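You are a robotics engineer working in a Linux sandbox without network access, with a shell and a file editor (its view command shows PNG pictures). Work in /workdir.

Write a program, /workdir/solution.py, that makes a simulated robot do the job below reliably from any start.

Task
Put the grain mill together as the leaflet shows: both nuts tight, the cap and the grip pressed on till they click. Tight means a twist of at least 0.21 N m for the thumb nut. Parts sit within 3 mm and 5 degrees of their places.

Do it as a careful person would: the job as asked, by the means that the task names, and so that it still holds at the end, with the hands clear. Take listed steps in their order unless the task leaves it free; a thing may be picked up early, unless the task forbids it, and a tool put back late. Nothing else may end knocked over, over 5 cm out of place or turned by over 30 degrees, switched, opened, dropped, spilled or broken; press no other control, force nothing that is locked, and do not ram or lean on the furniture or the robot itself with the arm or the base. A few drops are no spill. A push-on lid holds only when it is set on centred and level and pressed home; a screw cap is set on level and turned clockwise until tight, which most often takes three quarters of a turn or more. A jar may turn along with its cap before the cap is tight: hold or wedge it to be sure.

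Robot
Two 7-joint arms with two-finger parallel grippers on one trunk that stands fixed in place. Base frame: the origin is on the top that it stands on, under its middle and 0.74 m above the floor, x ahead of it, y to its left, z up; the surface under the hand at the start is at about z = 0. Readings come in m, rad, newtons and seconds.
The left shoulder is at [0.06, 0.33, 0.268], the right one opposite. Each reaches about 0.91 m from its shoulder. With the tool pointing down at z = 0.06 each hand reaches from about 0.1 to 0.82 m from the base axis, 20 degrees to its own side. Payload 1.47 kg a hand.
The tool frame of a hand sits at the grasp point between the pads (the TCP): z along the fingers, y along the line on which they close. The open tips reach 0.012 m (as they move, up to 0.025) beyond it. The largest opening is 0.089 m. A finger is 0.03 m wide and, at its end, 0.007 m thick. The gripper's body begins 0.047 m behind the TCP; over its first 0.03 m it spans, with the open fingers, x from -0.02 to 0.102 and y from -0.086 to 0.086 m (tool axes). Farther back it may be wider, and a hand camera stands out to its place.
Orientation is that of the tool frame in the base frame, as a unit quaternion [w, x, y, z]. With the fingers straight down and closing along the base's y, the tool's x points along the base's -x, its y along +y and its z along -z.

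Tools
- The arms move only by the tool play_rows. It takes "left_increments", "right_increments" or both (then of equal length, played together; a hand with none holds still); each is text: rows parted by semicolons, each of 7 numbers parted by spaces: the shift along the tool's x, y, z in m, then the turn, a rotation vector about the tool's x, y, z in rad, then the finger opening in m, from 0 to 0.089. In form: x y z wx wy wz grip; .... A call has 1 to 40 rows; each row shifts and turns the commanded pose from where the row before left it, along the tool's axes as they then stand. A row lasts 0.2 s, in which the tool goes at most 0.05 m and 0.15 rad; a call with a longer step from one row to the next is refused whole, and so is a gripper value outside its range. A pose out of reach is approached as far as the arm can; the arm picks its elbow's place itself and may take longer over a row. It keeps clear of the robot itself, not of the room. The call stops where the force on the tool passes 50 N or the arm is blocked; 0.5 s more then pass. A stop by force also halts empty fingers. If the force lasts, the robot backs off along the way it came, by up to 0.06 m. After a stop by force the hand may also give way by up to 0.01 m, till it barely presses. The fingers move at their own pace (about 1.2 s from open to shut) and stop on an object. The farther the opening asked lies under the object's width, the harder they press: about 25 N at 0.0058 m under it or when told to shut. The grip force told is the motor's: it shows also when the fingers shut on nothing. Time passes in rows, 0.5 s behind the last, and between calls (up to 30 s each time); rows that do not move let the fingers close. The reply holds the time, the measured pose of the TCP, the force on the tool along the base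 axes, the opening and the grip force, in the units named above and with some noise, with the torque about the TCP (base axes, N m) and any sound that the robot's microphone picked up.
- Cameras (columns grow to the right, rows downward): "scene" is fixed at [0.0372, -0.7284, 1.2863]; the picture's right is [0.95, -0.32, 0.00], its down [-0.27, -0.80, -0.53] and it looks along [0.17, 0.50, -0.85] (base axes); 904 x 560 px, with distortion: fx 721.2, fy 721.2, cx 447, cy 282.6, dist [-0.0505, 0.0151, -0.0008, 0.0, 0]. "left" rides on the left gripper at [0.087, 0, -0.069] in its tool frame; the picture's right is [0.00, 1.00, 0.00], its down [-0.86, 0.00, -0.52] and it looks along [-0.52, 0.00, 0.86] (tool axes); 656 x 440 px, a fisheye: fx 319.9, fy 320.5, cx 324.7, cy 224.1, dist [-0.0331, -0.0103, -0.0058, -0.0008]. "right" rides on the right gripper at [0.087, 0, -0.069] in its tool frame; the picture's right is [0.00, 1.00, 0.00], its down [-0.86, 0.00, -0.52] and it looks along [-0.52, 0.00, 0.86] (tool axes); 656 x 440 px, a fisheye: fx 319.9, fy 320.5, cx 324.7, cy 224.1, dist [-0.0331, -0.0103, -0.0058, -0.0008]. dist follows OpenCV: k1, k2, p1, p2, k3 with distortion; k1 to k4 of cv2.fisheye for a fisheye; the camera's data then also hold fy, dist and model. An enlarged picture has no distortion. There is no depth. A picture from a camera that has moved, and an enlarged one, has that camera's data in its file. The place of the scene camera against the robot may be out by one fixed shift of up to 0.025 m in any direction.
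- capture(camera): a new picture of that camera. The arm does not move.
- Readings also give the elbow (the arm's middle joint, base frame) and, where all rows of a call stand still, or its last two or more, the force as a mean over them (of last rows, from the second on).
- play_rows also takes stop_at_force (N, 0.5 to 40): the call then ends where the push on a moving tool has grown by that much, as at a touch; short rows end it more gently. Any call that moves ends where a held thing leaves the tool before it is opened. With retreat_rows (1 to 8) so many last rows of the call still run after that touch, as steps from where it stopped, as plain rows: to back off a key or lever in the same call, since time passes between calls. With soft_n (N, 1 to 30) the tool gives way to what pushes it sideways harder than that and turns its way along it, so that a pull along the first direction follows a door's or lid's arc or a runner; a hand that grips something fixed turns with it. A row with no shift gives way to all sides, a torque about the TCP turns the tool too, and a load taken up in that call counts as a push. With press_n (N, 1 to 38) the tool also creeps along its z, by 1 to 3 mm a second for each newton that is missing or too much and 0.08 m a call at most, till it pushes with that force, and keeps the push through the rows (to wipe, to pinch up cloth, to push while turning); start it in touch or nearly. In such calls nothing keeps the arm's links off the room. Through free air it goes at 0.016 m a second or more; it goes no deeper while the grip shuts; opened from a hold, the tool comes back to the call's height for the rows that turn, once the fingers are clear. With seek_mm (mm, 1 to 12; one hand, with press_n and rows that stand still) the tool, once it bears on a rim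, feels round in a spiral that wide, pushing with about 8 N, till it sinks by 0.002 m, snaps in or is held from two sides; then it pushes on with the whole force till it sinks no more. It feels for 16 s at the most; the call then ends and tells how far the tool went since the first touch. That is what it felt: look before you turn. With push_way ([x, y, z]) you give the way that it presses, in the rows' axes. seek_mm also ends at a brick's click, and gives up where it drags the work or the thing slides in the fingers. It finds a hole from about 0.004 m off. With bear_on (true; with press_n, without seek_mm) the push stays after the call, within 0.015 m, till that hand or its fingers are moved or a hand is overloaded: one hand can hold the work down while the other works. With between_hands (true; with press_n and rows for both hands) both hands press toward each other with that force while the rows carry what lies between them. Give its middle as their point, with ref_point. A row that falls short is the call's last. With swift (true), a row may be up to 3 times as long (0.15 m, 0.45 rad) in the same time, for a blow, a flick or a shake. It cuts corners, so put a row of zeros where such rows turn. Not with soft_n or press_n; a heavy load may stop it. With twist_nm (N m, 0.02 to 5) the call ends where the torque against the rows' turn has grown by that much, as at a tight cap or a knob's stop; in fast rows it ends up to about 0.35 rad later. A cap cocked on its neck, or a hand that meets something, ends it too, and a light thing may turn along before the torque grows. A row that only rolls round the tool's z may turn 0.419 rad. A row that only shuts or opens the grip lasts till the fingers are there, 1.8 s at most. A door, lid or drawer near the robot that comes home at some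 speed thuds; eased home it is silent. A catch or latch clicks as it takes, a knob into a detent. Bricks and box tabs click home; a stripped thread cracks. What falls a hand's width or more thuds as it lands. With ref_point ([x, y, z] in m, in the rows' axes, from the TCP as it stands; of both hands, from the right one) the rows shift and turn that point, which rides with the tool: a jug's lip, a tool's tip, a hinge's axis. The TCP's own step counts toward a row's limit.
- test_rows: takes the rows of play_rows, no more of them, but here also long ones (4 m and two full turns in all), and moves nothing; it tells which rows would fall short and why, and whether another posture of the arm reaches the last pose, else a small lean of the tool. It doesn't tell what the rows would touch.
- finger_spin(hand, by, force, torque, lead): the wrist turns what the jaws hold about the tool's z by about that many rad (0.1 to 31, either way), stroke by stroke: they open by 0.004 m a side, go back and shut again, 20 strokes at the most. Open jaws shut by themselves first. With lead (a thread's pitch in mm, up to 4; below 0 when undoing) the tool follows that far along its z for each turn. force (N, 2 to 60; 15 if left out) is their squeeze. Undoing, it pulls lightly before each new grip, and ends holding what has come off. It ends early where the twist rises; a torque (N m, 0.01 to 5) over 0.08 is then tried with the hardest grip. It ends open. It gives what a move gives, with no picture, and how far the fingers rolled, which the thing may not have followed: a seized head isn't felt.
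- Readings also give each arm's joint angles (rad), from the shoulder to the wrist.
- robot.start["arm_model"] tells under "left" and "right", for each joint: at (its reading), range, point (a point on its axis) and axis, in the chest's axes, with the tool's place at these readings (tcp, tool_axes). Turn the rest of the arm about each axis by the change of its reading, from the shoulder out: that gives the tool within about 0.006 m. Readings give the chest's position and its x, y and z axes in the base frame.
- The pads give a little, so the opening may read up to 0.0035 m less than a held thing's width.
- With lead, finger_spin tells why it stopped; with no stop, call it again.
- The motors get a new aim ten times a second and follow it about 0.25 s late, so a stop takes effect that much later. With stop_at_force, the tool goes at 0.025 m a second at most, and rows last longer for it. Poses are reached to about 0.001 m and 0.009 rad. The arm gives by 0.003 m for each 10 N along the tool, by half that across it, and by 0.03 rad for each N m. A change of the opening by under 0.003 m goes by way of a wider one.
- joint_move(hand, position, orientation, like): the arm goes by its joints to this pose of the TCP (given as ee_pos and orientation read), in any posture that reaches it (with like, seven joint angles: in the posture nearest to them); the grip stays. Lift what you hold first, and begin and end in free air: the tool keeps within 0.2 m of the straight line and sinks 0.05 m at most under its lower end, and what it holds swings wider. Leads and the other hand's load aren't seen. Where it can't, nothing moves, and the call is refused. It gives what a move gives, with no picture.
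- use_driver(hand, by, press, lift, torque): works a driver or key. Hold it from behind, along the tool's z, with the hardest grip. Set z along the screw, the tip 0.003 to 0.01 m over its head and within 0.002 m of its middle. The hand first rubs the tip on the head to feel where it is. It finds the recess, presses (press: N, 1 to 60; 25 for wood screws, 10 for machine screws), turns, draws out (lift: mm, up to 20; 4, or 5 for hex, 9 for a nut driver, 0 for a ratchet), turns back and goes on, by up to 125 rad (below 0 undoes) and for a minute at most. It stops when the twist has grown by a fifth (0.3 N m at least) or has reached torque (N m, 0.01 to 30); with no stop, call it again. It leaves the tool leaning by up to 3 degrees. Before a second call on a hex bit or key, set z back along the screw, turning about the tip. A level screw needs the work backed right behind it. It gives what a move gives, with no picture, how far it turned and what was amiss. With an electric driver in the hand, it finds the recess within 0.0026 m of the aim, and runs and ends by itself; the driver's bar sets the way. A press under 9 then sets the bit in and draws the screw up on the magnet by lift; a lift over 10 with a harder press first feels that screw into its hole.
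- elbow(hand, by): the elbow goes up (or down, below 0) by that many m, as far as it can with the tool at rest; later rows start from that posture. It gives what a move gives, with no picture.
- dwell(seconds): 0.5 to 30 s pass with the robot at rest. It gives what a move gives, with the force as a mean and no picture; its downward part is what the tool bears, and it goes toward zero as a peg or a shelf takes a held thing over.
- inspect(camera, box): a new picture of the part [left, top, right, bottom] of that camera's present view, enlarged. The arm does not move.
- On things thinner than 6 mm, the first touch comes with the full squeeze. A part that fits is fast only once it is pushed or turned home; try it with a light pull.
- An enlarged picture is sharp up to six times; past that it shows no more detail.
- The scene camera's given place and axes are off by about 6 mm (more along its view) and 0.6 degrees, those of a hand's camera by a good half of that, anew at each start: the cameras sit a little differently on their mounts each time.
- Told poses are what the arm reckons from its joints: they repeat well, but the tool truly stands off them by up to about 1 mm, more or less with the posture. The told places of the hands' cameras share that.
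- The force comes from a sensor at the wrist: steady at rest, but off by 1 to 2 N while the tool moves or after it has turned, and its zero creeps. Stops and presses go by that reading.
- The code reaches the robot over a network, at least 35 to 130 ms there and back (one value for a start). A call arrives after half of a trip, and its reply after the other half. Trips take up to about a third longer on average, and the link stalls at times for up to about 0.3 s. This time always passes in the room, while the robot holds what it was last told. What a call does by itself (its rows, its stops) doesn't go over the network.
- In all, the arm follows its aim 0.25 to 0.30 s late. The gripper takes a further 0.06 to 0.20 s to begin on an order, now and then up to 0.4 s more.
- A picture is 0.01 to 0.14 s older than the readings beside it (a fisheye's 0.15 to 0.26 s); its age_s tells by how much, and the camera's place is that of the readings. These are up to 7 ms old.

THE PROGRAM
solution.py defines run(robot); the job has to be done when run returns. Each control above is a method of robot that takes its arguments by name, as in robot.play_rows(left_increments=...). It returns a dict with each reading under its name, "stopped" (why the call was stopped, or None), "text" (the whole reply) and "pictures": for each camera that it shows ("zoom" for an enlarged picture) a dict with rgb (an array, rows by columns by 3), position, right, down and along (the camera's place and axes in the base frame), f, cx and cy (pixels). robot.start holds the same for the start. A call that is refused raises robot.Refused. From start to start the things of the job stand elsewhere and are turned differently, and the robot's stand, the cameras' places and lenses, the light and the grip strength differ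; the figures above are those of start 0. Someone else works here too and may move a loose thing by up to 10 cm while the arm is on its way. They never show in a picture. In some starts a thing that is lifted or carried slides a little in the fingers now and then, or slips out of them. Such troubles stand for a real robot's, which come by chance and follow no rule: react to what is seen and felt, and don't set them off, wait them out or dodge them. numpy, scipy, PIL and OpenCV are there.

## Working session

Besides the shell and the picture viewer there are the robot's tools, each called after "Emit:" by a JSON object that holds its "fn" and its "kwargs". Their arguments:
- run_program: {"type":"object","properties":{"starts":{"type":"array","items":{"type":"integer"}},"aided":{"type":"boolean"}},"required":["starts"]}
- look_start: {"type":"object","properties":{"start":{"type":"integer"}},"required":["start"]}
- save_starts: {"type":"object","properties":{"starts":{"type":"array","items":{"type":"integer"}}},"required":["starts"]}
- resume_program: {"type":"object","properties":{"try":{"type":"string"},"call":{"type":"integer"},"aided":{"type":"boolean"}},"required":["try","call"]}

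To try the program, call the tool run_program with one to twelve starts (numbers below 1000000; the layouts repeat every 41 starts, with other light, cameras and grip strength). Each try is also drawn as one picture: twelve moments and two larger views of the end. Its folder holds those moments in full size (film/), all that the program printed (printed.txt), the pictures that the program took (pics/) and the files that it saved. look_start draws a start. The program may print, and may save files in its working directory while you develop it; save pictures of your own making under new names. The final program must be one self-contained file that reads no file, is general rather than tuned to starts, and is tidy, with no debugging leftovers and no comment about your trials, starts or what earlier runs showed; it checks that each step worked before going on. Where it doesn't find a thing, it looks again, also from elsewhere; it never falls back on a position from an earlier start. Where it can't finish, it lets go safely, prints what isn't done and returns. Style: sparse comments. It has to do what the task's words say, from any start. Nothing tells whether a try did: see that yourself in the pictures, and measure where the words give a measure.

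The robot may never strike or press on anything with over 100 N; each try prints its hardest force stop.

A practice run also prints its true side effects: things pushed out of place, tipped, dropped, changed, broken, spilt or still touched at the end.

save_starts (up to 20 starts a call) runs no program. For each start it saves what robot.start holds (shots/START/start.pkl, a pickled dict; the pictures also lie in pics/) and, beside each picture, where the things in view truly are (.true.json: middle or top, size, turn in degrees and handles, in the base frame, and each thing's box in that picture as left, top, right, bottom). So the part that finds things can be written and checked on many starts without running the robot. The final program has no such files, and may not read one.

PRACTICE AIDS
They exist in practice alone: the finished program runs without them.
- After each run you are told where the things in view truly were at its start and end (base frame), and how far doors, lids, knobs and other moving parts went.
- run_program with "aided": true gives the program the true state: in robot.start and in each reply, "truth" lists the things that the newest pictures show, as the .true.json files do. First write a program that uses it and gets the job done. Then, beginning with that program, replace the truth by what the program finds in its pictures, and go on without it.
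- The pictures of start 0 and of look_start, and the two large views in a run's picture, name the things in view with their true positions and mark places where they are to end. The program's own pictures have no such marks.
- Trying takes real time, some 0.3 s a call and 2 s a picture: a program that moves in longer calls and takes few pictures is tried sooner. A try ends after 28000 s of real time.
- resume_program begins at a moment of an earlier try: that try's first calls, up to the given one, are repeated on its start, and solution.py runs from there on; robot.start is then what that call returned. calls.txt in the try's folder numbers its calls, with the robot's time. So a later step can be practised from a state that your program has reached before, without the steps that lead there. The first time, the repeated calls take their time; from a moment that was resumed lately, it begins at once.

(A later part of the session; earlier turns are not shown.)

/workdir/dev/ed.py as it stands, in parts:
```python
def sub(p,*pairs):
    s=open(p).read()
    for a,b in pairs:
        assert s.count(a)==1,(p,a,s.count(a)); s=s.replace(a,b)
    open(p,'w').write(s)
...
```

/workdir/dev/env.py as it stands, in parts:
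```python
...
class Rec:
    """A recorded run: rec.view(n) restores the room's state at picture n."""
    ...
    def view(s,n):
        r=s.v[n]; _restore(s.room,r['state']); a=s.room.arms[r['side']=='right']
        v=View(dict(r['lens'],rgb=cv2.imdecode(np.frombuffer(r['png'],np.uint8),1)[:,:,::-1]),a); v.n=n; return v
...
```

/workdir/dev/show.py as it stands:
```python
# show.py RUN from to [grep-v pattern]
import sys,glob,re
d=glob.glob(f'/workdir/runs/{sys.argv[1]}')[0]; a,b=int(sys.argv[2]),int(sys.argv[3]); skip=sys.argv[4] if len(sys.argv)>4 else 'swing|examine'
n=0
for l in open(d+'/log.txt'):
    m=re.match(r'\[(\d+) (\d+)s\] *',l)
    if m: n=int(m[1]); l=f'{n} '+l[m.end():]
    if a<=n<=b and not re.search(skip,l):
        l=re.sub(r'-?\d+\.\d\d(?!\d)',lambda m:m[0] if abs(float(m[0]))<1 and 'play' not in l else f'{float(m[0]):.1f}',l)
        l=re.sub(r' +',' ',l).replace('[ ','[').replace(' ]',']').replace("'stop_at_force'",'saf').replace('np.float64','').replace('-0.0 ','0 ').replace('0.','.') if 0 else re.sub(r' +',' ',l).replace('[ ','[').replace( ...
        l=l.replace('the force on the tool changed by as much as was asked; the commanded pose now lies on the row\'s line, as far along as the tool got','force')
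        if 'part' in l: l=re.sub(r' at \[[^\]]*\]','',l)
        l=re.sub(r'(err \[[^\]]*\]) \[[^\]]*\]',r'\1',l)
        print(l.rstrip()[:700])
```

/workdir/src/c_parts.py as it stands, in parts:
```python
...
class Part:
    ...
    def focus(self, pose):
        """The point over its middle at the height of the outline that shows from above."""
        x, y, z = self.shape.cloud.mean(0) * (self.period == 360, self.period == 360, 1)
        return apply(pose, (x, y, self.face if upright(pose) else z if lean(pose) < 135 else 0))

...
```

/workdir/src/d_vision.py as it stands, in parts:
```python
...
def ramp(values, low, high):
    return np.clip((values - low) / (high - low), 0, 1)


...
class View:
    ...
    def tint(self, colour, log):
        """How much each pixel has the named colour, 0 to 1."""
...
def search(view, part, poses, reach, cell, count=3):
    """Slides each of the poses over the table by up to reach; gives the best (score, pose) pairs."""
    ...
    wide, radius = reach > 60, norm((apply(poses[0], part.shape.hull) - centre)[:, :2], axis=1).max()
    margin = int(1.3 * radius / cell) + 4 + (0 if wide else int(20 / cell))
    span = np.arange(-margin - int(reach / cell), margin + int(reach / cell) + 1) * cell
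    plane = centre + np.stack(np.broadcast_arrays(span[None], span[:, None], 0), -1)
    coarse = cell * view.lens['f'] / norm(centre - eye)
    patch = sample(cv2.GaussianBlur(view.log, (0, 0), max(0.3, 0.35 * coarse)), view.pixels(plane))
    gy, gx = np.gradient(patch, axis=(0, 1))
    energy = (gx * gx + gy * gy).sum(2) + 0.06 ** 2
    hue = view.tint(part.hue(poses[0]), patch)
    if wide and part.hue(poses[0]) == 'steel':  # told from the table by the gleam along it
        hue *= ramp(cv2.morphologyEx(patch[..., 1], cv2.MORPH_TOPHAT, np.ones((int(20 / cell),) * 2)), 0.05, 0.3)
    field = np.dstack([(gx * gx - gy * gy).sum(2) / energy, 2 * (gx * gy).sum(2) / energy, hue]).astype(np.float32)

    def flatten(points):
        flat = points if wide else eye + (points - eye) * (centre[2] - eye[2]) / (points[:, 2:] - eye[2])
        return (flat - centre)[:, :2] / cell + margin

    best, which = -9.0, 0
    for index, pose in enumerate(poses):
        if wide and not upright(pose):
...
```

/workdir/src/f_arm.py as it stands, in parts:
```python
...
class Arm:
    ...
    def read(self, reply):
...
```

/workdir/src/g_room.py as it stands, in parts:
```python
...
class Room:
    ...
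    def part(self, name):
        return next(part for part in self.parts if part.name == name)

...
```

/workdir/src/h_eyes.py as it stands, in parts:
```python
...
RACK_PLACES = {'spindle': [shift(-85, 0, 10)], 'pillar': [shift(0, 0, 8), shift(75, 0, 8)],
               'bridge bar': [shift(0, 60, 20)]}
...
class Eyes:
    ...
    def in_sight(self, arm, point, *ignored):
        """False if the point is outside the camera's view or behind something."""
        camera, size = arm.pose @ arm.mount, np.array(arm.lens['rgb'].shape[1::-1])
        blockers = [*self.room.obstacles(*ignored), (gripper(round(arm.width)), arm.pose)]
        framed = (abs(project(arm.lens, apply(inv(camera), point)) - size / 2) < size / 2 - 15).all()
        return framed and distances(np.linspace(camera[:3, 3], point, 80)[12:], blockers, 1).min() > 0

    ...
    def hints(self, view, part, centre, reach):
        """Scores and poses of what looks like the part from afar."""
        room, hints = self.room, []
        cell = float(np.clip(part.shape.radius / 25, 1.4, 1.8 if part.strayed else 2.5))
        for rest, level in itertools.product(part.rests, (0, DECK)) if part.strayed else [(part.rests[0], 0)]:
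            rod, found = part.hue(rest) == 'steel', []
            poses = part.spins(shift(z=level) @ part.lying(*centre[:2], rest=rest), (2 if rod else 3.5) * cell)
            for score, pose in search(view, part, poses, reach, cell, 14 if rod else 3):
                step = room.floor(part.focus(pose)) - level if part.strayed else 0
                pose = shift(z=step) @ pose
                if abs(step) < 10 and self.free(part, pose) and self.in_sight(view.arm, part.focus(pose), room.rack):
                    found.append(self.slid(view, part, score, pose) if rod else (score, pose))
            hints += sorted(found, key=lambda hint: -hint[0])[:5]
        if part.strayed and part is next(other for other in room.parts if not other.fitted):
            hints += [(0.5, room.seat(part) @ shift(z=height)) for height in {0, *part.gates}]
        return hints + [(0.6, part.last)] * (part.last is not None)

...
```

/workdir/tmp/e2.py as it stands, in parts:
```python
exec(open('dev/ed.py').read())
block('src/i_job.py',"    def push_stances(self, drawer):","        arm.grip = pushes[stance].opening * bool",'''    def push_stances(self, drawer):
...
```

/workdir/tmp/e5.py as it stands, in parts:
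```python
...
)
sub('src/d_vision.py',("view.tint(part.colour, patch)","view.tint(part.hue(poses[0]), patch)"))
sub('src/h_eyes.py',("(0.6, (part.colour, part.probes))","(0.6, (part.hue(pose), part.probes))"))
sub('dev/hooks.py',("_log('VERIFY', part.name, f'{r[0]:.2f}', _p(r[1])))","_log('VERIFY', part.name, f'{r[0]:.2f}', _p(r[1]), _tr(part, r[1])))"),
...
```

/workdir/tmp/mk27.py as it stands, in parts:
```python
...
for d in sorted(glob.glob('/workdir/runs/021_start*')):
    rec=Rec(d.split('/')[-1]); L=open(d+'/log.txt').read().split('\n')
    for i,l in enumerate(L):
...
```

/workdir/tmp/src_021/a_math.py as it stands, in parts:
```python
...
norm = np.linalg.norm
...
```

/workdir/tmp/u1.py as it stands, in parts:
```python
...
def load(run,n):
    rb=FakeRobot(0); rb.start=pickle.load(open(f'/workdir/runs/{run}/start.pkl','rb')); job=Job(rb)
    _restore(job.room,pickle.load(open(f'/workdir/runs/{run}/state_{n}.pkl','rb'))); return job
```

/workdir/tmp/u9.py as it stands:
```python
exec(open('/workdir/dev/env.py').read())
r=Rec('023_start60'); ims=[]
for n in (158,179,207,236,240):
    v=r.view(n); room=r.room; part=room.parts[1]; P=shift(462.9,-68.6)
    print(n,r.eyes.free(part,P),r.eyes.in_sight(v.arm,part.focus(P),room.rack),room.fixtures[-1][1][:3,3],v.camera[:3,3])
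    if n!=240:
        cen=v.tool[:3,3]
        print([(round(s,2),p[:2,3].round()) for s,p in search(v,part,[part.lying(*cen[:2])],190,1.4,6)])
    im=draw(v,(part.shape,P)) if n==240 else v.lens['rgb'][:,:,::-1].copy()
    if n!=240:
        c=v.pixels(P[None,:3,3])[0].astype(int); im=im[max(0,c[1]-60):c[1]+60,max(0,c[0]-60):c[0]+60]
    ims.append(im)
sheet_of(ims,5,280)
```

View /workdir/tmp/a.png

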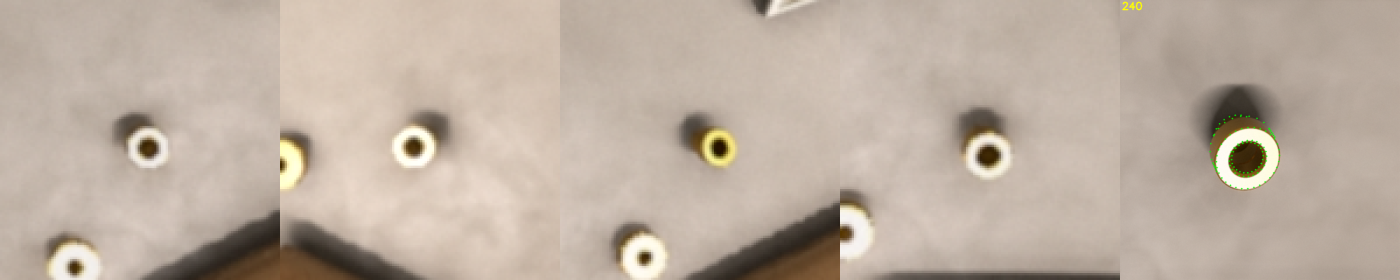

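```bash
cd /workdir; cat > tmp/e3.py <<'E'
exec(open('dev/ed.py').read())
sub('src/d_vision.py',
("""    hue = view.tint(part.hue(poses[0]), patch)
    if wide and part.hue(poses[0]) == 'steel':  # told from the table by the gleam along it
        hue *= ramp(cv2.morphologyEx(patch[..., 1], cv2.MORPH_TOPHAT, np.ones((int(20 / cell),) * 2)), 0.05, 0.3)
""","""    colour = part.hue(poses[0])
    hue = view.tint(colour, patch)
    if wide and colour in ('steel', 'brass'):  # metal gleams
        gleam = ramp(cv2.morphologyEx(patch[..., 1], cv2.MORPH_TOPHAT, np.ones((int(20 / cell),) * 2)), 0.05, 0.3)
        hue = hue * gleam if colour == 'steel' else np.maximum(hue, 0.7 * gleam)
"""))
sub('src/h_eyes.py',
("14 if rod else 3):","14 if rod else 8):"),
("key=lambda hint: -hint[0])[:5]","key=lambda hint: -hint[0])[:5 if rod else 3]"))
E
python tmp/e3.py; python tmp/u9.py
cat > tmp/u10.py <<'E'
exec(open('/workdir/dev/env.py').read())
# first-pass hints: rank and score of the true hint for each part over recorded explore captures
import re
for run in sys.argv[1:]:
    r=Rec(run); log=open(r.d+'/log.txt').read(); n0=int(re.search(r'\[(\d+) \d+s\] =====',log)[1])
    st=pickle.load(open(r.d+f'/state_{n0}.pkl','rb')); true=[p for p,f in st['things']][1:]
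    out={}; nf=0
    for n in r.v:
        if n>n0 or r.v[n]['lens'].get('model')!='fisheye' or n==0: continue
        v=r.view(n); room=r.room; things=[room.rack,*room.parts]; cen=v.tool[:3,3]-v.tool[:3,2]*v.tool[2,3]/v.tool[2,2]
        for t,P in zip(things,true):
            if t.name in RACK_PLACES or t.pose is not None or P is None: continue
            hs=[(s,p) for s,p in r.eyes.hints(v,t,cen,190)]
            same=[Q for u,Q in zip(things,true) if u.name==t.name and Q is not None]
            good=[s for s,p in hs if norm(t.focus(p)-t.focus(P))<12]
            nf+=sum(s>0.45 and min(norm(t.focus(p)-t.focus(Q)) for Q in same)>12 for s,p in hs)
            if abs(t.focus(P)-cen)[:2].max()<185 and r.eyes.in_sight(v.arm,t.focus(P),room.rack): out.setdefault(t.name.split()[-1 if 'stone' not in t.name[-5:] else 0]+str(things.index(t)),[]).append(round(max(good,default=0),2))
    print(run,'false',nf,{k:v for k,v in out.items() if min(v)<0.55},flush=True)
E
(python tmp/u10.py 022_start4{6,7,8,9} 022_start5{0,1} 023_start5{2,3} > tmp/o1 2>&1 & python tmp/u10.py 023_start5{4,5,6,7,8,9} 023_start{44,60} > tmp/o2 2>&1; wait); cat tmp/o1 tmp/o2
```

```text
158 True True [ 520.81 -358.06    0.  ] [556.76 -44.48 407.48]
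[(0.71, array([464., -68.])), (0.67, array([424.,  -2.])), (0.46, array([444., 109.])), (0.39, array([ 548., -170.])), (0.36, array([357., 161.])), (0.36, array([322.,  -7.]))]
179 True True [ 520.81 -358.06    0.  ] [ 550.88 -112.26  405.31]
[(0.76, array([464., -69.])), (0.65, array([423.,  -5.])), (0.51, array([344., -50.])), (0.51, array([294., -61.])), (0.5, array([293., -96.])), (0.49, array([ 293., -134.]))]
207 True True [ 520.81 -358.06    0.  ] [590.25  90.9  406.68]
[(0.72, array([424.,   1.])), (0.46, array([444., 107.])), (0.44, array([386., 302.])), (0.42, array([358., 164.])), (0.33, array([341., -40.])), (0.32, array([367., 233.]))]
236 True True [ 520.81 -358.06    0.  ] [569.1   -0.82 347.96]
[(0.75, array([463., -68.])), (0.65, array([423.,  -1.])), (0.53, array([324.,  -6.])), (0.46, array([443., 108.])), (0.44, array([ 547., -173.])), (0.41, array([359., 160.]))]
240 True True [ 520.81 -358.06    0.  ] [569.1   -0.82 347.96]
022_start46 false 59 {}
022_start47 false 52 {}
022_start48 false 57 {}
022_start49 false 48 {}
022_start50 false 54 {}
022_start51 false 54 {}
023_start52 false 80 {'cap15': [0, 0.86], 'drawer1': [0, 0.88]}
023_start53 false 82 {}
023_start54 false 62 {}
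023_start55 false 53 {}
023_start56 false 61 {}
023_start57 false 43 {}
023_start58 false 57 {}
023_start59 false 61 {}
023_start44 false 48 {}
023_start60 false 61 {}
```

```bash
cd /workdir; python dev/show.py 023_start44 545 625 'joint_move|inspect|judge|examine' | cut -c1-170 | grep -vE 'play (left|right) 1 ' | head -70; python dev/show.py 023_start59 522 550 'joint_move|inspect|judge|examine|play' | cut -c1-170
```

```text
546 . play_rows {'twist_nm': 0.1} stopped in row 2 (left hand): the torque grew by the amount asked; the commanded pose is now the measured one
546 play left 8 {'twist_nm': 0.1} False at [207.6 157.1 200.5] err [-0.1 -0.1 0.3] F [-0.6 -0.4 0.5] w 27.7 T -0.1 16.2
548 play left 3 {} True at [207.5 157.2 200.4] err [-0.1 0.1 -0.1] F [-0.2 0.1 0.1] w 36.1
551 play left 40 {'twist_nm': 0.37999999999999995} True at [207.7 157.1 200.4] err [0.0 -0.1 0.2] F [0. 0.9 0.1] w 27.4 T 0.0 15.8
553 play left 3 {} True at [207.7 157.2 200.] err [0.0 0.0 -0.2] F [0.2 -0.2 0.] w 36.1
556 play left 40 {'twist_nm': 0.30999999999999994} True at [207.7 157.5 199.5] err [0.0 0.3 -0.7] F [0.2 0.9 -0.3] w 27.7 T 0.0 15.8
558 play left 6 {} True at [207.6 157.7 200.] err [-0.1 0.5 -0.2] F [-0.4 0.1 0.] w 36.1
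561 . play_rows {'twist_nm': 0.1} stopped in row 2 (left hand): the torque grew by the amount asked; the commanded pose is now the measured one
561 play left 8 {'twist_nm': 0.1} False at [207.7 157.3 199.9] err [0.0 0.1 -0.3] F [-0.7 -0.3 0.4] w 27.7 T -0.1 16.7
563 play left 3 {} True at [208.1 156.9 199.4] err [0.4 -0.4 -0.5] F [0.2 0.2 0.3] w 36.1
566 . play_rows {'twist_nm': 0.21999999999999995} stopped in row 3 (left hand): the torque grew by the amount asked; the commanded pose is now the measured one
566 play left 40 {'twist_nm': 0.21999999999999995} False at [208. 156.8 200.6] err [0.3 -0.4 0.4] F [0.1 0.5 0.4] w 27.4 T -0.1 15.9
571 . play_rows {'twist_nm': 0.24999999999999994} stopped in row 4 (left hand): the torque grew by the amount asked; the commanded pose is now the measured one
571 play left 40 {'twist_nm': 0.24999999999999994} False at [208.1 156.7 200.5] err [0.4 -0.5 0.3] F [-0.1 0. 0.3] w 27.4 T -0.1 15.0
573 play left 5 {} True at [208. 156.6 245.1] err [-0.0 -0.1 -0.4] F [-0.1 -0.2 -0.2] w 39.5
575 play left 2 {} True at [207.9 156.9 286.] err [-0.1 0.2 0.5] F [0.1 -0.1 -0.2] w 39.5
577 sight_fitted thumb nut 0.83 [-71.9 0.05 172.3] [-0.59 0.14 -165.]
577 ===== thumb nut
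577 PLAN thumb nut ('left', 28, 0, 5, 5, -29, 120)
578 swing left True [98. 36. 390.] q [0.77 -0.68 0.54 2.1 0.11 1.7 -1.2] dq 0.01
579 swing left True [21. -123. 286.] q [0.84 -0.11 0.78 2.0 0.08 1.3 -2.1] dq 0.03
581 track thumb nut (21.9 -123.6 0.43 h-33.7 l0.0) TRUE off [-1. 1. -1.] tilt 0
582 play left 7 {} True at [21. -123.8 71.8] err [-0.9 -0.2 -0.1] F [0.3 3.2 -0.4] w 39.5
583 track thumb nut (22.4 -124.5 0.89 h-27.1 l0.0) TRUE off [-1. 1. -0.] tilt 0
584 play left 13 {saf: 6} True at [21.9 -124.9 27.2] err [-0.5 -0.4 -0.1] F [0.2 -0.2 0.] w 39.5
586 play left 13 {} True err [-0.1 -0.4 0.2] F [-0.1 -0.5 -0.6] w 28.1 part [209.9 -185.1 259.9] [0.3 0.2 61.1]
586 TROUBLE thumb nut Trouble('the left arm finds no way') ['go', 'travel', 'route']
588 sight_load 0.91 [0. 0.09 -0.07] [-0.03 0.26 0.] w 28.1
589 play left 6 {} True err [-0.7 -0.6 -0.2] F [-0.1 -0.4 -0.6] w 28.1 part [211.2 -184.4 75.4] [-0.2 0.1 63.0]
590 . play_rows {saf: 4} stopped in row 23 (left hand): force
590 play left 25 {saf: 4} False err [0.2 -0.8 3.1] F [0.1 0. 0.5] w 28.1 part [211.5 -183.6 0.6] [-0.2 0.1 63.5]
592 play left 5 {} True at [22.3 -125.5 72.2] err [0.1 -1.1 -0.1] F [0.1 -0.1 0.1] w 39.9
593 play left 2 {} True at [22.5 -125.1 103.1] err [0.1 -0.6 0.8] F [0. -0.2 0.] w 39.9
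594 play left 8 {} True at [21.5 -124.5 286.3] err [0.4 -1.1 -0.1] F [0.1 -0.1 -0.1] w 39.9
595 ===== thumb nut
595 PLAN thumb nut ('left', 28, 0, 5, 5, -27, 75)
597 track thumb nut (22.1 -125.2 0.25 h-22.3 l0.0) TRUE off [-1. 1. -1.] tilt 0
598 play left 7 {} True at [21.1 -125. 71.1] err [-1.0 0.1 -0.6] F [0.1 -0.3 0.2] w 40.3
599 track thumb nut (22.1 -125.4 0.64 h-18.5 l0.0) TRUE off [-1. 1. -0.] tilt 0
600 play left 13 {saf: 6} True at [21.4 -125.7 26.8] err [-0.7 -0.3 -0.3] F [0.2 0.2 0.1] w 39.9
602 play left 13 {} True err [-0.6 -0.1 -0.1] F [0.1 0.2 -0.9] w 27.4 part [210.8 -184.4 259.6] [-0.1 0.2 63.6]
603 swing left True [240. 144. 336.] q [0.89 -0.81 0.06 2.4 -0.16 1.5 -1.6] dq 0.0
604 swing left True [207. 13. 288.] q [1.1 -0.43 0.03 2.3 0.01 1.3 -0.72] dq 0.03
607 sight_load 0.90 [-0.41 0.11 -0.62] [-0.02 -0.09 -0.] w 27.4
608 play left 2 {} True err [-0.1 -0.1 0.3] F [-0.2 -2.2 -0.5] w 27.4 part [72.0 0.0 216.3] [0.1 -0.2 165.0]
609 sight_mill 0.57 [-0.99 0.06 0.03] [-0.02 0.03 0.03]
610 sight_load 0.91 [-0.3 0.13 -0.77] [-0.01 -0.07 -0.] w 27.4
611 . play_rows {saf: 5} stopped in row 18 (left hand): force
611 play left 26 {saf: 5} False err [0.0 -0.7 11.8] F [-0.5 0. 0.2] w 27.4 part [72.7 0.1 180.5] [-0.1 -0.2 164.8]
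613 play left 4 {} True at [207.2 13.1 206.5] err [-0.2 -0.5 0.3] F [-0.1 -1.4 0.2] w 35.3
616 play left 8 {'twist_nm': 0.1} True at [207.8 13.1 207.9] err [0.5 -0.8 0.5] F [2.3 1.7 1.7] w 27.7 T 0.0 15.6
618 play left 8 {} True at [207.1 13.6 207.2] err [-0.2 -0.3 -0.2] F [0.4 0.2 0.1] w 35.0
621 play left 8 {'twist_nm': 0.1} True at [208. 13.3 206.5] err [0.7 -0.6 -0.3] F [2.4 0.5 -0.1] w 28.1 T 0.0 16.6
623 play left 8 {} True at [207.5 13.6 207.] err [0.2 -0.3 0.2] F [-0.2 0. 0.3] w 35.3
527 sight_fitted thumb nut 0.83 [-71.9 0.18 172.5] [0.03 -0.38 -105.]
527 ===== thumb nut
527 PLAN thumb nut ('left', 28, 0, 10, 5, 25, 135)
528 swing left True [130. -22. 286.] q [1.3 -0.41 0.03 2.3 0.01 1.3 -1.3] dq 0.03
530 track thumb nut (130.0 -21.9 0.25 h20.2 l0.0) TRUE off [0. 0. -1.] tilt 0
530 TROUBLE thumb nut Trouble('the hand cannot get at it') ['fetch', 'pick', 'take']
532 ===== thumb nut
532 PLAN thumb nut ('right', 28, 0, 11, 5, 35, -120)
533 swing left True [397. 243. 343.] q [0.24 -0.44 0.01 2.1 0. 1.4 -1.1] dq 0.01
534 swing left True [270. 580. 398.] q [-0.87 -0.48 -0. 2.0 0. 1.6 -0.88] dq 0.0
535 swing right True [376. -253. 342.] q [0.25 -0.52 -0.01 2.2 -0. 1.5 -1.6] dq 0.01
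536 swing right True [130. -22. 286.] q [1.3 -0.56 0.01 2.4 0. 1.3 -2.4] dq 0.01
538 track thumb nut (129.3 -22.5 0.43 h40.0 l0.0) TRUE off [-1. -1. -1.] tilt 0
538 TROUBLE thumb nut Trouble('the hand cannot get at it') ['fetch', 'pick', 'take']
540 ===== thumb nut
540 PLAN thumb nut ('left', 28, 0, 17, 5, 25, 135)
540 PLAN thumb nut ('left', 28, 0, 0, 5, -175, 135)
541 swing right True [376. -253. 343.] q [0.25 -0.52 -0.01 2.2 -0. 1.5 -1.6] dq 0.02
542 swing right True [270. -580. 398.] q [-0.87 -0.48 0. 2. 0. 1.6 -0.87] dq 0.0
543 swing left True [401. 237. 343.] q [0.21 -0.3 -0.01 2.0 0.1 1.6 -0.13] dq 0.01
544 swing left True [145. -34. 290.] q [1.2 -0.12 0.02 2.0 0.2 1.6 0.57] dq 0.06
546 track thumb nut (130.1 -22.4 0.74 h146.4 l0.0) TRUE off [0. -0. -0.] tilt 0
548 track thumb nut (131.0 -22.4 0.66 h147.5 l0.0) TRUE off [1. -0. -0.] tilt 0
```

```bash
cd /workdir; cat src/a_math.py src/b_shape.py; sed -n '1,16p;58,234p;263,400p' src/c_parts.py; awk 'length>120 {print FILENAME": "FNR}' src/*.py
```

```text
"""Puts the grain mill together. Lengths are in mm, angles in degrees, poses are 4 x 4 matrices."""
import contextlib
import functools
import itertools
import time
from dataclasses import dataclass

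import cv2
import numpy as np
from scipy.optimize import least_squares
from scipy.sparse.csgraph import dijkstra
from scipy.spatial import ConvexHull
from scipy.spatial.transform import Rotation

norm = np.linalg.norm
inv = np.linalg.inv


class Trouble(Exception):
    """A step did not work."""


def shift(x=0.0, y=0.0, z=0.0):
    T = np.eye(4)
    T[:3, 3] = x, y, z
    return T


def turn(x=0.0, y=0.0, z=0.0):
    T = np.eye(4)
    T[:3, :3] = cv2.Rodrigues(np.radians([x, y, z]))[0]
    return T


def twist(v):
    return shift(*v[:3]) @ turn(*v[3:])


def rotvec(T):
    return Rotation.from_matrix(T[:3, :3]).as_rotvec(degrees=True)


def apply(T, points):
    return np.asarray(points, float) @ T[:3, :3].T + T[:3, 3]


def heading(T):
    return np.degrees(np.arctan2(T[1, 0], T[0, 0]))


def lean(T):
    return np.degrees(np.arccos(np.clip(T[2, 2], -1, 1)))


def spun(pose, point, yaw):
    return shift(*point) @ turn(z=yaw) @ shift(*-point) @ pose


def wrap(angle, period=360.0):
    return (angle + period / 2) % period - period / 2


def unit(v):
    return v / np.maximum(norm(v, axis=-1, keepdims=True), 1e-12)


# ---------------------------------------------------------------- shapes

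def ring(r, z, x=0.0, y=0.0, n=16):
    a = (np.arange(n) + 0.5) * 2 * np.pi / n
    return np.c_[x + r * np.cos(a), y + r * np.sin(a), np.full(n, z)]


def corners(xs, ys, zs):
    return np.array(list(itertools.product(xs, ys, zs)), float)


class Shape:
    """The edges by which a thing is seen, and the convex solids that it fills."""

    def __init__(self):
        self.points, self.tangents = np.zeros((0, 3)), np.zeros((0, 3))
        self.flanks = np.zeros((0, 5))
        self.bulges = 0  # so many of the first points show only from above, as the outline
        self.solids, self.facets, self.hull = [], [], np.zeros((0, 3))

    def edge(self, points, tangents):
        self.points = np.vstack([self.points, points])
        self.tangents = np.vstack([self.tangents, unit(np.broadcast_to(tangents, points.shape))])
        return self

    def line(self, a, b, n=8):
        a, b = np.array(a, float), np.array(b, float)
        return self.edge(a + np.linspace(0.12, 0.88, n)[:, None] * (b - a), b - a)

    def circle(self, r, z, x=0.0, y=0.0, n=32):
        return self.edge(ring(r, z, x, y, n), np.cross([0, 0, 1], ring(1, 0, n=n)))

    def frame(self, xs, ys, z, n=8):
        for x, y in zip(xs, ys):
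            self.line((x, ys[0], z), (x, ys[1], z), n).line((xs[0], y, z), (xs[1], y, z), n)
        return self

    def solid(self, points):
        convex = ConvexHull(points)
        self.solids.append(np.unique(convex.equations.round(5), axis=0))
        self.facets.extend(points[convex.simplices])
        self.hull = np.vstack([self.hull, points])
        self.low, self.high = self.hull.min(0), self.hull.max(0)
        self.middle = (self.low + self.high) / 2
        self.radius = norm(self.hull - self.middle, axis=1).max()
        return self

    def box(self, xs, ys, zs, n=0):
        for x, y in itertools.product(xs, ys):
            self.line((x, y, zs[0]), (x, y, zs[1]), n)
        return self.solid(corners(xs, ys, zs))

    def drum(self, r, z0, z1, x=0.0, y=0.0, n=6, top=None):
        top = r if top is None else top
        rows = [(x, y, z0 + k * (z1 - z0), r + k * (top - r), (top - r) / (z1 - z0))
                for k in np.linspace(0.1, 0.9, n)]
        self.flanks = np.vstack([self.flanks, *rows])
        return self.solid(np.vstack([ring(r, z0, x, y), ring(top, z1, x, y)]))

    def outline(self, eye):
        """Edge points and tangents, with the round flanks' outlines as seen from eye."""
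        x, y, z, r, slope = self.flanks.T
        far = np.hypot(eye[0] - x, eye[1] - y)
        cosine = (r + slope * (eye[2] - z)) / np.maximum(far, 1e-6)
        seen = abs(cosine) < 0.9
        points, tangents = [self.points], [self.tangents]
        for side in (1, -1):
            a = np.arctan2(eye[1] - y, eye[0] - x) + side * np.arccos(cosine.clip(-1, 1))
            points.append(np.c_[x + r * np.cos(a), y + r * np.sin(a), z])
            tangents.append(unit(np.c_[slope * np.cos(a), slope * np.sin(a), np.ones(len(a))]))
        shown = np.arange(len(self.points)) >= self.bulges * (eye[2] < np.hypot(*eye[:2]))
        return np.vstack(points), np.vstack(tangents), np.r_[shown, seen, seen]

    def hides(self, eye, points, slack=0.25):
        hidden, rays = np.zeros(len(points), bool), eye - points - 15 * unit(eye - points)
        for planes in self.solids:
            start = points @ planes[:, :3].T + planes[:, 3] + slack
            rate = rays @ planes[:, :3].T
            at = -start / np.where(abs(rate) < 1e-9, 1e-9, rate)
            hidden |= np.where(rate < 0, at, 0).max(1) < np.where(rate >= 0, at, 1).min(1)
        return hidden

    def distance(self, points):
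        return np.min([(points @ p[:, :3].T + p[:, 3]).max(1) for p in self.solids], axis=0)

    def cloud(self):
        """Points all over the surface."""
        points = []
        for facet in self.facets:
            n = int(norm(facet - np.roll(facet, 1, 0), axis=1).max() / 4) + 1
            i, j = np.triu_indices(n + 1)
            points.append(np.c_[i, j - i, n - j] / n @ facet)
        points = np.vstack(points)
        return np.vstack([self.hull, points[np.unique((points / 6).round(), axis=0, return_index=True)[1]]])


# ---------------------------------------------------------------- the gripper

DOWN = np.diag([-1.0, 1.0, -1.0, 1.0])
MOUNT = shift(87, 0, -69) @ turn(y=-31.13) @ turn(z=90)
OPEN = 89.0


def hand_at(point, yaw=0.0, tilt=0.0):
    """Fingers down, the camera toward -x at yaw 0; tilt leans the hand to the camera's side."""
    return shift(*point) @ turn(z=yaw) @ DOWN @ turn(y=-tilt)


def tip_reach(opening):
    return np.sqrt(55 ** 2 - (opening / 2 - 9.5) ** 2) - 30.4


# ---------------------------------------------------------------- the parts
# The mill's frame lies on the table under the spindle: x along the rods, y away from the drawer.

UPRIGHT = np.eye(4)
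SIDE, OVER = (0, 90), (0, 180)


@dataclass(eq=False)
class Part:
    name: str
    shape: Shape
    face: float               # height of the face by which it is searched for
    colour: str
    probes: np.ndarray        # points that show that colour
    period: float = 0.0       # turn after which it looks the same; 0 if round
    grasps: list = ()         # with which it can be fitted
    holds: list = ()          # further ones, good for moving it to a better spot
    seat: np.ndarray = None   # its place in the mill's frame
    gates: tuple = (0,)       # heights over the seat at which it meets a step of its mate, highest first
    rests: tuple = (UPRIGHT,)  # how it can lie on the table, the usual way first
    waists: tuple = ()        # where to grip it once it has fallen over, if not round its middle
    hues: tuple = None        # its colours when it stands, lies and is upside down, if they differ
    mark: tuple = None        # a further colour and its points, where only that tells its two ends apart
    pose: np.ndarray = None   # None while it is missing
    last: np.ndarray = None   # where it lay before it went missing
    strayed: bool = False     # it has gone missing, so it may lie in any way and on anything
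    fitted: bool = False

    @property
    def turns(self):
        return [turn(z=a) for a in np.arange(0, 360, self.period or 15)]

    @property
    def vivid(self):
        return self.colour in ('red', 'green')

    def hue(self, pose):
        return self.hues[round(lean(pose) / 90)] if self.hues else self.colour

    def alike(self, pose):
        """The poses in which it looks and lies the same."""
        return [pose @ t for t in self.turns if (pose @ t)[2, :3] @ pose[2, :3] > 0.97]

    def nearest(self, pose, other):
        """Of the poses that look like pose, the one that is turned least against other."""
        return max((pose @ t for t in self.turns), key=lambda p: np.trace(other[:3, :3].T @ p[:3, :3]))

    def lose(self):
        self.last = self.last if self.pose is None else self.pose
        self.pose, self.fitted, self.strayed = None, False, True

    def bottom(self, pose):
        return apply(pose, self.shape.hull)[:, 2].min()

    def lying(self, x, y, yaw=0.0, rest=None):
        pose = shift(x, y) @ turn(z=yaw) @ (self.rests[0] if rest is None else rest)
        return shift(z=-self.bottom(pose)) @ pose

    def flat(self, pose):
        """Of the ways in which it can lie on the table, the one that is nearest to pose."""
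        pairs = itertools.product([pose @ t for t in self.turns], self.rests)
        pose, rest = max(pairs, key=lambda pair: pair[0][2, :3] @ pair[1][2, :3])
        flat = self.lying(0, 0, heading(pose @ inv(rest)), rest)
        return shift(*apply(pose - flat, self.shape.middle)[:2]) @ flat

    def focus(self, pose):
        """The point over its middle at the height of the outline that shows from above."""
        x, y, z = self.shape.cloud.mean(0) * (self.period == 360, self.period == 360, 1)
        return apply(pose, (x, y, self.face if upright(pose) else z if lean(pose) < 135 else 0))

    def spins(self, pose, arc):
        """The pose in all headings, so close together that the rim moves by arc from one to the next."""
        pivot, period = self.focus(pose), self.period if abs(pose[2, 2]) > 0.9 else 360
        reach = norm((apply(pose, self.shape.hull) - pivot)[:, :2], axis=1).max()
        count = int(np.radians(period) * reach / arc) + 1
        return [spun(pose, pivot, yaw) for yaw in np.linspace(0, period, count, endpoint=False)]

    def girth_grasps(self, waist, axle, toward, floors, cost, rest):
        """The grasp that closes along axle, if it fits. floors: (up, gap) that the fingers keep over the table."""
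        hand = shift(*waist)
        hand[:3, :3] = np.c_[np.cross(axle, toward), axle, toward]
        for up, gap in floors:
            tips = apply(hand, corners(both(15.5), (0,), (10,))) @ up
            hand = shift(*up * max(0, (self.shape.hull @ up).min() + gap - tips.min())) @ hand
        x, y, z = apply(inv(hand), self.shape.cloud).T
        across = y[(abs(x) < 15.5) & (abs(y) < 50) & (z < 10)]
        width = np.ptp(across) if len(across) else 0
        if width < 5 or abs(across).max() > 41:
            return []
        pads = [corners(range(-15, 16), (y,), range(10)) for y in (across.min(), across.max())]
        contacts = [pad[self.shape.distance(apply(hand, pad)) < 0.3] for pad in pads]
        bite = min(np.minimum(15.5 - abs(c[:, 0]), 10 - c[:, 2]).max(initial=0) for c in contacts)
        hand = hand @ shift(0, across.min() + width / 2, 10 - tip_reach(width))
        grasp = Grasp(hand, width, cost + 2 * max(0, 6 - bite), rest)
        gap = gripper(grasp.opening).distance(apply(inv(hand), self.shape.cloud)).min()
        return [grasp] * bool(gap > 1 and bite >= 3)

    def turnings(self, pose):
        """Grasps by which it is tipped a quarter turn toward upright."""
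        up, grasps = pose[2, :3] if lean(pose) < 135 else np.array([0, 0, -1.0]), []
        rests = [rest for rest in self.rests if 40 < lean(pose) - lean(rest) < 140]
        for rest, waist, side in itertools.product(rests, self.waists or [self.shape.middle], both(1)):
            axle = unit(np.cross(up, rest[2, :3].round()))
            floors = [(up, 1.5), (rest[2, :3], 1.5 if upright(rest) and self.shape.high[2] > 19 else -4.3)]
            for angle in (36, 45, 54):
                grasps += self.girth_grasps(waist, side * axle, -apply(turn(*axle * angle), up), floors, 0, rest)
        return grasps

    def shiftings(self, pose):
        """Grasps by which it is moved as it lies."""
        up, grasps, rest = pose[2, :3], [], shift(*-self.focus(pose)) @ pose
        axles = [side * unit(axle) for axle in np.cross(up, np.eye(3)) if norm(axle) > 0.7 for side in both(1)]
        for axle, waist in itertools.product(axles[:4 if up[2] > -0.7 else 1], self.waists or [self.shape.middle]):
            for angle, back in itertools.product((1, -1, 20, -20, 40, -40, 56, -56), (0, 10)):
                point = waist + back * np.sign(angle) * np.cross(axle, up)
                toward = -apply(turn(*axle * angle), up)
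                grasps += self.girth_grasps(point, axle, toward, [(up, 1.5)], 14 + back / 5, rest)
        return grasps


def upright(pose):
    return lean(pose) < 40


def fallen(shape, *tips):
    return [turn(*tip) @ shift(*-shape.middle) for tip in tips]


def both(value):
    return -value, value


def sheet(xs, ys, z, n=6):
    return corners(np.linspace(*xs, n), np.linspace(*ys, n), (z,))


def leaning(width, tip, tilts, yaws=(0,), cost=0.0, **where):
    return [Grasp(clasp(width, tip, yaw, tilt, **where), width, cost + abs(tilt) / 10)
            for yaw in yaws for tilt in tilts]


def side_holds(width, tip, top, yaws=(0,)):
    """Grasps for a part that lies close to something; its sides are upright from tip to top."""
    holds = leaning(width, tip, [0], yaws)
    for tilt, (share, cost) in itertools.product((-20, 20, -40, 40, -58), ((0.3, 0), (0.65, 2))):
        inset = min(32 * share, share * (top - tip) / np.tan(np.radians(abs(tilt))))
        holds += leaning(width, tip, [tilt], yaws, cost, inset=inset)
    return holds


RODS = both(72)
DECK = 62


def make_mill():
    s = Shape().frame(both(94.8), both(65), DECK - 0.3, 16).box(both(95), both(65), (0, DECK - 0.3))
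    s.circle(8.15, DECK).box(both(95), (-100, -65), (0, 8)).line((-42, -65, 48), (42, -65, 48))
    for side in both(1):
        s.drum(3.9, DECK, 187, 72 * side, n=12).circle(3.1, 188, 72 * side, n=16)
        s.circle(3.15, DECK, 22 * side, -23.4, 12)
        s.box(both(11), sorted((26.5 * side, 30 * side)), (DECK, DECK + 5))
        s.box(sorted((95 * side, 117 * side)), both(11), (0, 4))
        s.line((42 * side, -65, 8), (42 * side, -65, 48), 5)
    return Part('mill', s, DECK, 'wood', sheet(both(88), both(58), DECK, 8), 360)


def make_rack():
    s = Shape().frame(both(119.2), both(84.5), 8, 16).box(both(119.2), both(84.5), (0, 8))
    s.frame((27.4, 42.5), (-70.8, -48), 26, 3).box((27, 43), (-71, -48), (8, 26))
    for x, y, r, top in ((-40.5, -59.3, 3, 24), (0, 0, 3.5, 24), (75, 0, 3.5, 24), (-85, 0, 11, 34)):
        s.drum(r, 8, top, x, y, n=0)
    for x in both(45):
        s.box((x - 5, x + 5), (41, 79), (8, 20))
    return Part('rack', s, 8, 'wood', sheet(both(110), (-76, 30), 8, 8), 360,
                mark=('green', sheet(both(60), (54, 66), 31, 4)))


    for a, y in itertools.product(range(0, 360, 30), both(0.67)):
        s.line(*apply(turn(z=a) @ shift(18.66, 2.08, 18) @ turn(z=22), [(-5, y, 0), (5, y, 0)]), 2)
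    rim[:, 1] = rim[:, 1].clip(-26, 26)
    s.solid(np.vstack([rim, rim - (0, 0, 18)]))
    yaws = range(45, 136, 15)
    grasps = [Grasp(clasp(58, 3, yaw), 58) for yaw in yaws]
    return Part('bed stone', s, 18, 'grey', ring(20, 18), 180, grasps,
                side_holds(58, 2, 16, yaws) + side_holds(52, 2, 16), shift(z=DECK), (12, 5),
                (UPRIGHT, *fallen(s, (90, 0), OVER)))


def make_spindle():
    s = Shape().circle(2.25, 159, n=12).drum(3, 150, 158).box(both(3.5), both(3.5), (121, 147), 8)
    s.drum(5, 74, 119, n=10).box(both(5), both(5), (31, 70), 10)
    s.circle(9.35, 30.4).circle(9.45, 24).drum(9.5, 24, 30.4, n=2).drum(5, 1, 24).circle(5, 1, n=24)
    s.frame(both(5), both(5), 30.5, 4)
    grasps = leaning(7, 122.5, (0, -20, 20), inset=10)
    return Part('spindle', s, 140, '', corners((0,), (0,), range(5, 150, 6)), 90, grasps, (), shift(z=50), (24,),
                (UPRIGHT, *fallen(s, (0, 93))), [(0, 0, 62), (0, 0, 54), (0, 0, 130)], ('', 'steel'))


def make_runner():
    s = Shape().frame(both(5.28), both(5.28), 20, 6).circle(28.3, 20).circle(28.7, 0).drum(28.95, 0, 19)
    s.circle(29, 7).circle(29, 13).frame(both(5.28), both(5.28), 0, 4)
    for x, y in ((17, 0), (0, 17), (-17, 0), (0, -17)):
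        s.circle(3.45, 20, x, y, 8)
    yaws = range(0, 90, 10)
    grasps = [Grasp(clasp(58, 1.5, yaw, 35), 58) for yaw in yaws]
    return Part('runner stone', s, 20, 'wood', np.vstack([ring(24, 18), ring(11, 18)]), 90, grasps,
                side_holds(58, 2, 18, range(0, 90, 15)), shift(z=80.5), (128, 118, 90, 43),
                (UPRIGHT, *fallen(s, SIDE, OVER)), hues=('wood', 'wood', 'grey'))


def make_worm():
    s = Shape().frame(both(5.25), both(5.25), 22).circle(10.95, 22).circle(11.4, 0).drum(11.9, 0, 21)
    yaws = range(0, 90, 10)
    grasps = [Grasp(clasp(23, 1.5, yaw, 33), 23) for yaw in yaws]
    return Part('feed worm', s, 22, 'red', np.vstack([ring(9, 21), ring(9, 10)]), 90, grasps,
                side_holds(23, 3, 21, range(0, 90, 15)), shift(z=100.5), (108, 98, 70, 23),
                (UPRIGHT, *fallen(s, SIDE)))


def make_case():
    s = Shape().circle(32.85, 54).circle(37.9, 54).circle(38, 0).drum(37.9, 0, 54)
    for side in both(1):
        s.circle(4.65, 8, 72 * side, n=12).line((86 * side, -12, 8), (86 * side, 12, 8), 4)
        s.box(sorted((36 * side, 86 * side)), both(12), (0, 8))
        for y, z in itertools.product(both(12), (0, 8)):
            s.line((36 * side, y, z), (86 * side, y, z), 6)
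    grasps = [Grasp(clasp(76, 18, 90, 35, inset=13), 76)]
    probes = np.vstack([ring(35.5, 53), sheet((42, 64), both(7), 7, 3), sheet((-64, -42), both(7), 7, 3)])
    return Part('stone case', s, 54, 'green', probes, 180, grasps,
                side_holds(76, 22, 50, range(0, 180, 15)), shift(z=DECK), (126,))


def make_hopper():
    s = Shape().circle(51.45, 46, n=48).circle(56, 46, n=48).circle(32.5, 0)
    s.drum(37.7, 8, 46, top=55.9, n=10).drum(32.5, 0, 8, n=2)
    wall = shift(51.3, 0, 46) @ turn(y=25.5)
    grasps = [Grasp(wall @ clasp(9, -24, yaw), 9) for yaw in both(90)]
    return Part('grain hopper', s, 46, 'wood', np.vstack([ring(52, 43), ring(40, 32)]), 0, grasps, (),
                shift(z=108), (101, 8))


def make_pillar(x):
    s = Shape().circle(8.6, 90, n=24).circle(5.63, 90, n=16).circle(4.4, 88.7, n=16).circle(8.8, 0, n=24)
    s.circle(5.63, 0, n=16).circle(4.4, 0, n=16).drum(9, 0, 88.7, n=22)
    grasps = [Grasp(clasp(18, 68) @ shift(aside), 18) for aside in both(4)]
    grasps += leaning(18, 64, both(20), inset=8)
    return Part('pillar', s, 90, '', corners((0,), (0,), range(3, 90, 4)), 0, grasps, (), shift(x, 0, 70), (118,),
                (UPRIGHT, *fallen(s, SIDE)), hues=('', 'steel'))


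def make_bridge():
    s = Shape().frame(both(85.8), both(11.9), 12, 10).circle(5.63, 12, n=16).box(both(86), both(12), (0, 12))
    for x, y in zip(RODS, both(11.9)):
        s.circle(4.55, 12, x, n=16).line((-86, y, 12), (86, y, 12), 14).line((-86, y, 0), (86, y, 0), 14)
    grasps = [Grasp(clasp(24, tip, yaw), 24, tip + 2) for yaw in (0, 180) for tip in (-2, 1.5)]
    return Part('bridge bar', s, 12, 'green', sheet(both(80), both(8), 11), 180, grasps, (),
                shift(z=160), (49, 39, 28, 11), waists=[(x, 0, 6) for x in (0, -23, 23)])


def make_nut(x):
    s = Shape().circle(13.4, 15).circle(5.06, 15, n=20).circle(4.35, 14.1, n=20).circle(13.8, 5.2)
    s.drum(14.1, 5.2, 14.1).drum(7.5, 0, 5.2, n=3).circle(7.1, 0, n=24).circle(5.06, 0, n=20)
    return Part('thumb nut', s, 15, 'brass', np.vstack([ring(11, 14), ring(12, 7)]), 0,
                [Grasp(clasp(28, 2), 28)], side_holds(28, 1.5, 14), shift(x, 0, 172), (16, 8),
                (UPRIGHT, *fallen(s, SIDE, OVER)))


def make_crank():
    s = Shape().frame(both(3.75), both(3.75), 26, 5).circle(10.75, 26).circle(10.6, 0).drum(11, 0, 25.4)
    s.drum(4, 26, 43, 75).circle(3.15, 43.7, 75, n=12).box((0, 85.4), both(7.8), (18.5, 25.5))
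    s.line((85.4, -7, 25.5), (85.4, 7, 25.5), 5).frame(both(3.75), both(3.75), 0, 5)
    for y, z in itertools.product(both(7.8), (18.5, 25.5)):
        s.line((8, y, z), (85, y, z), 12)
    grasps = [Grasp(clasp(22, 8, yaw), 22) for yaw in (0, 180)]
    grasps += [Grasp(clasp(15.6, 15, yaw, x=28), 15.6, 1.5) for yaw in (0, 180)]
    holds = leaning(15.6, 12, (-20, 20, -40, 36, -58), (0, 180), x=32, inset=4)
    holds += leaning(8, 27.5, (0, -22, 22, -42), range(0, 360, 20), 4, x=75, inset=5)
    probes = np.vstack([sheet((12, 66), both(4), 25), ring(8, 25, n=8)])
    rests = [turn(y=pitch) @ turn(x=roll) for pitch, roll in ((14, 0), (2.2, 90), (2.2, -90), (-12.1, 180))]
    waists = [(32, 0, 22), (0, 0, 3), (0, 0, 7), (75, 0, 39), (75, 0, 41), (75, 0, 43)]
    return Part('crank', s, 26, 'red', probes, 360, grasps, holds, shift(z=172), (37, 27), rests, waists)


def make_cap():
    s = Shape().circle(10.8, 14.7, n=48).circle(11, 9.8).circle(10.7, 0).circle(3.2, 0).drum(10.95, 0, 14.7)
    return Part('spindle cap', s, 14.7, 'black', ring(8, 12), 0, [Grasp(clasp(22, 2), 22)],
                side_holds(22, 1.5, 14.7), shift(z=200), (9,), (UPRIGHT, *fallen(s, SIDE, OVER)))


def make_grip():
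    s = Shape().circle(14.4, 34).circle(13.7, 41.5)
    s.bulges = len(s.points)
    s.circle(11, 0).circle(5, 0, n=16).circle(11, 17)
    s.drum(11, 0, 17).drum(11, 17, 34, top=14.4).drum(14.4, 34, 41, top=13.8, n=3)
    s.drum(13.8, 41, 46.5, top=11, n=2).drum(11, 46.5, 49, top=4.5, n=2)
    return Part('crank grip', s, 38, 'wood', np.vstack([ring(10, 38), ring(4, 38, n=4)]), 0,
                [Grasp(clasp(28.5, 18), 28.5)], side_holds(28.5, 14, 34), shift(75, 0, 198), (18,),
                (UPRIGHT, *fallen(s, (0, 84.3))))


src/g_room.py: 192
```

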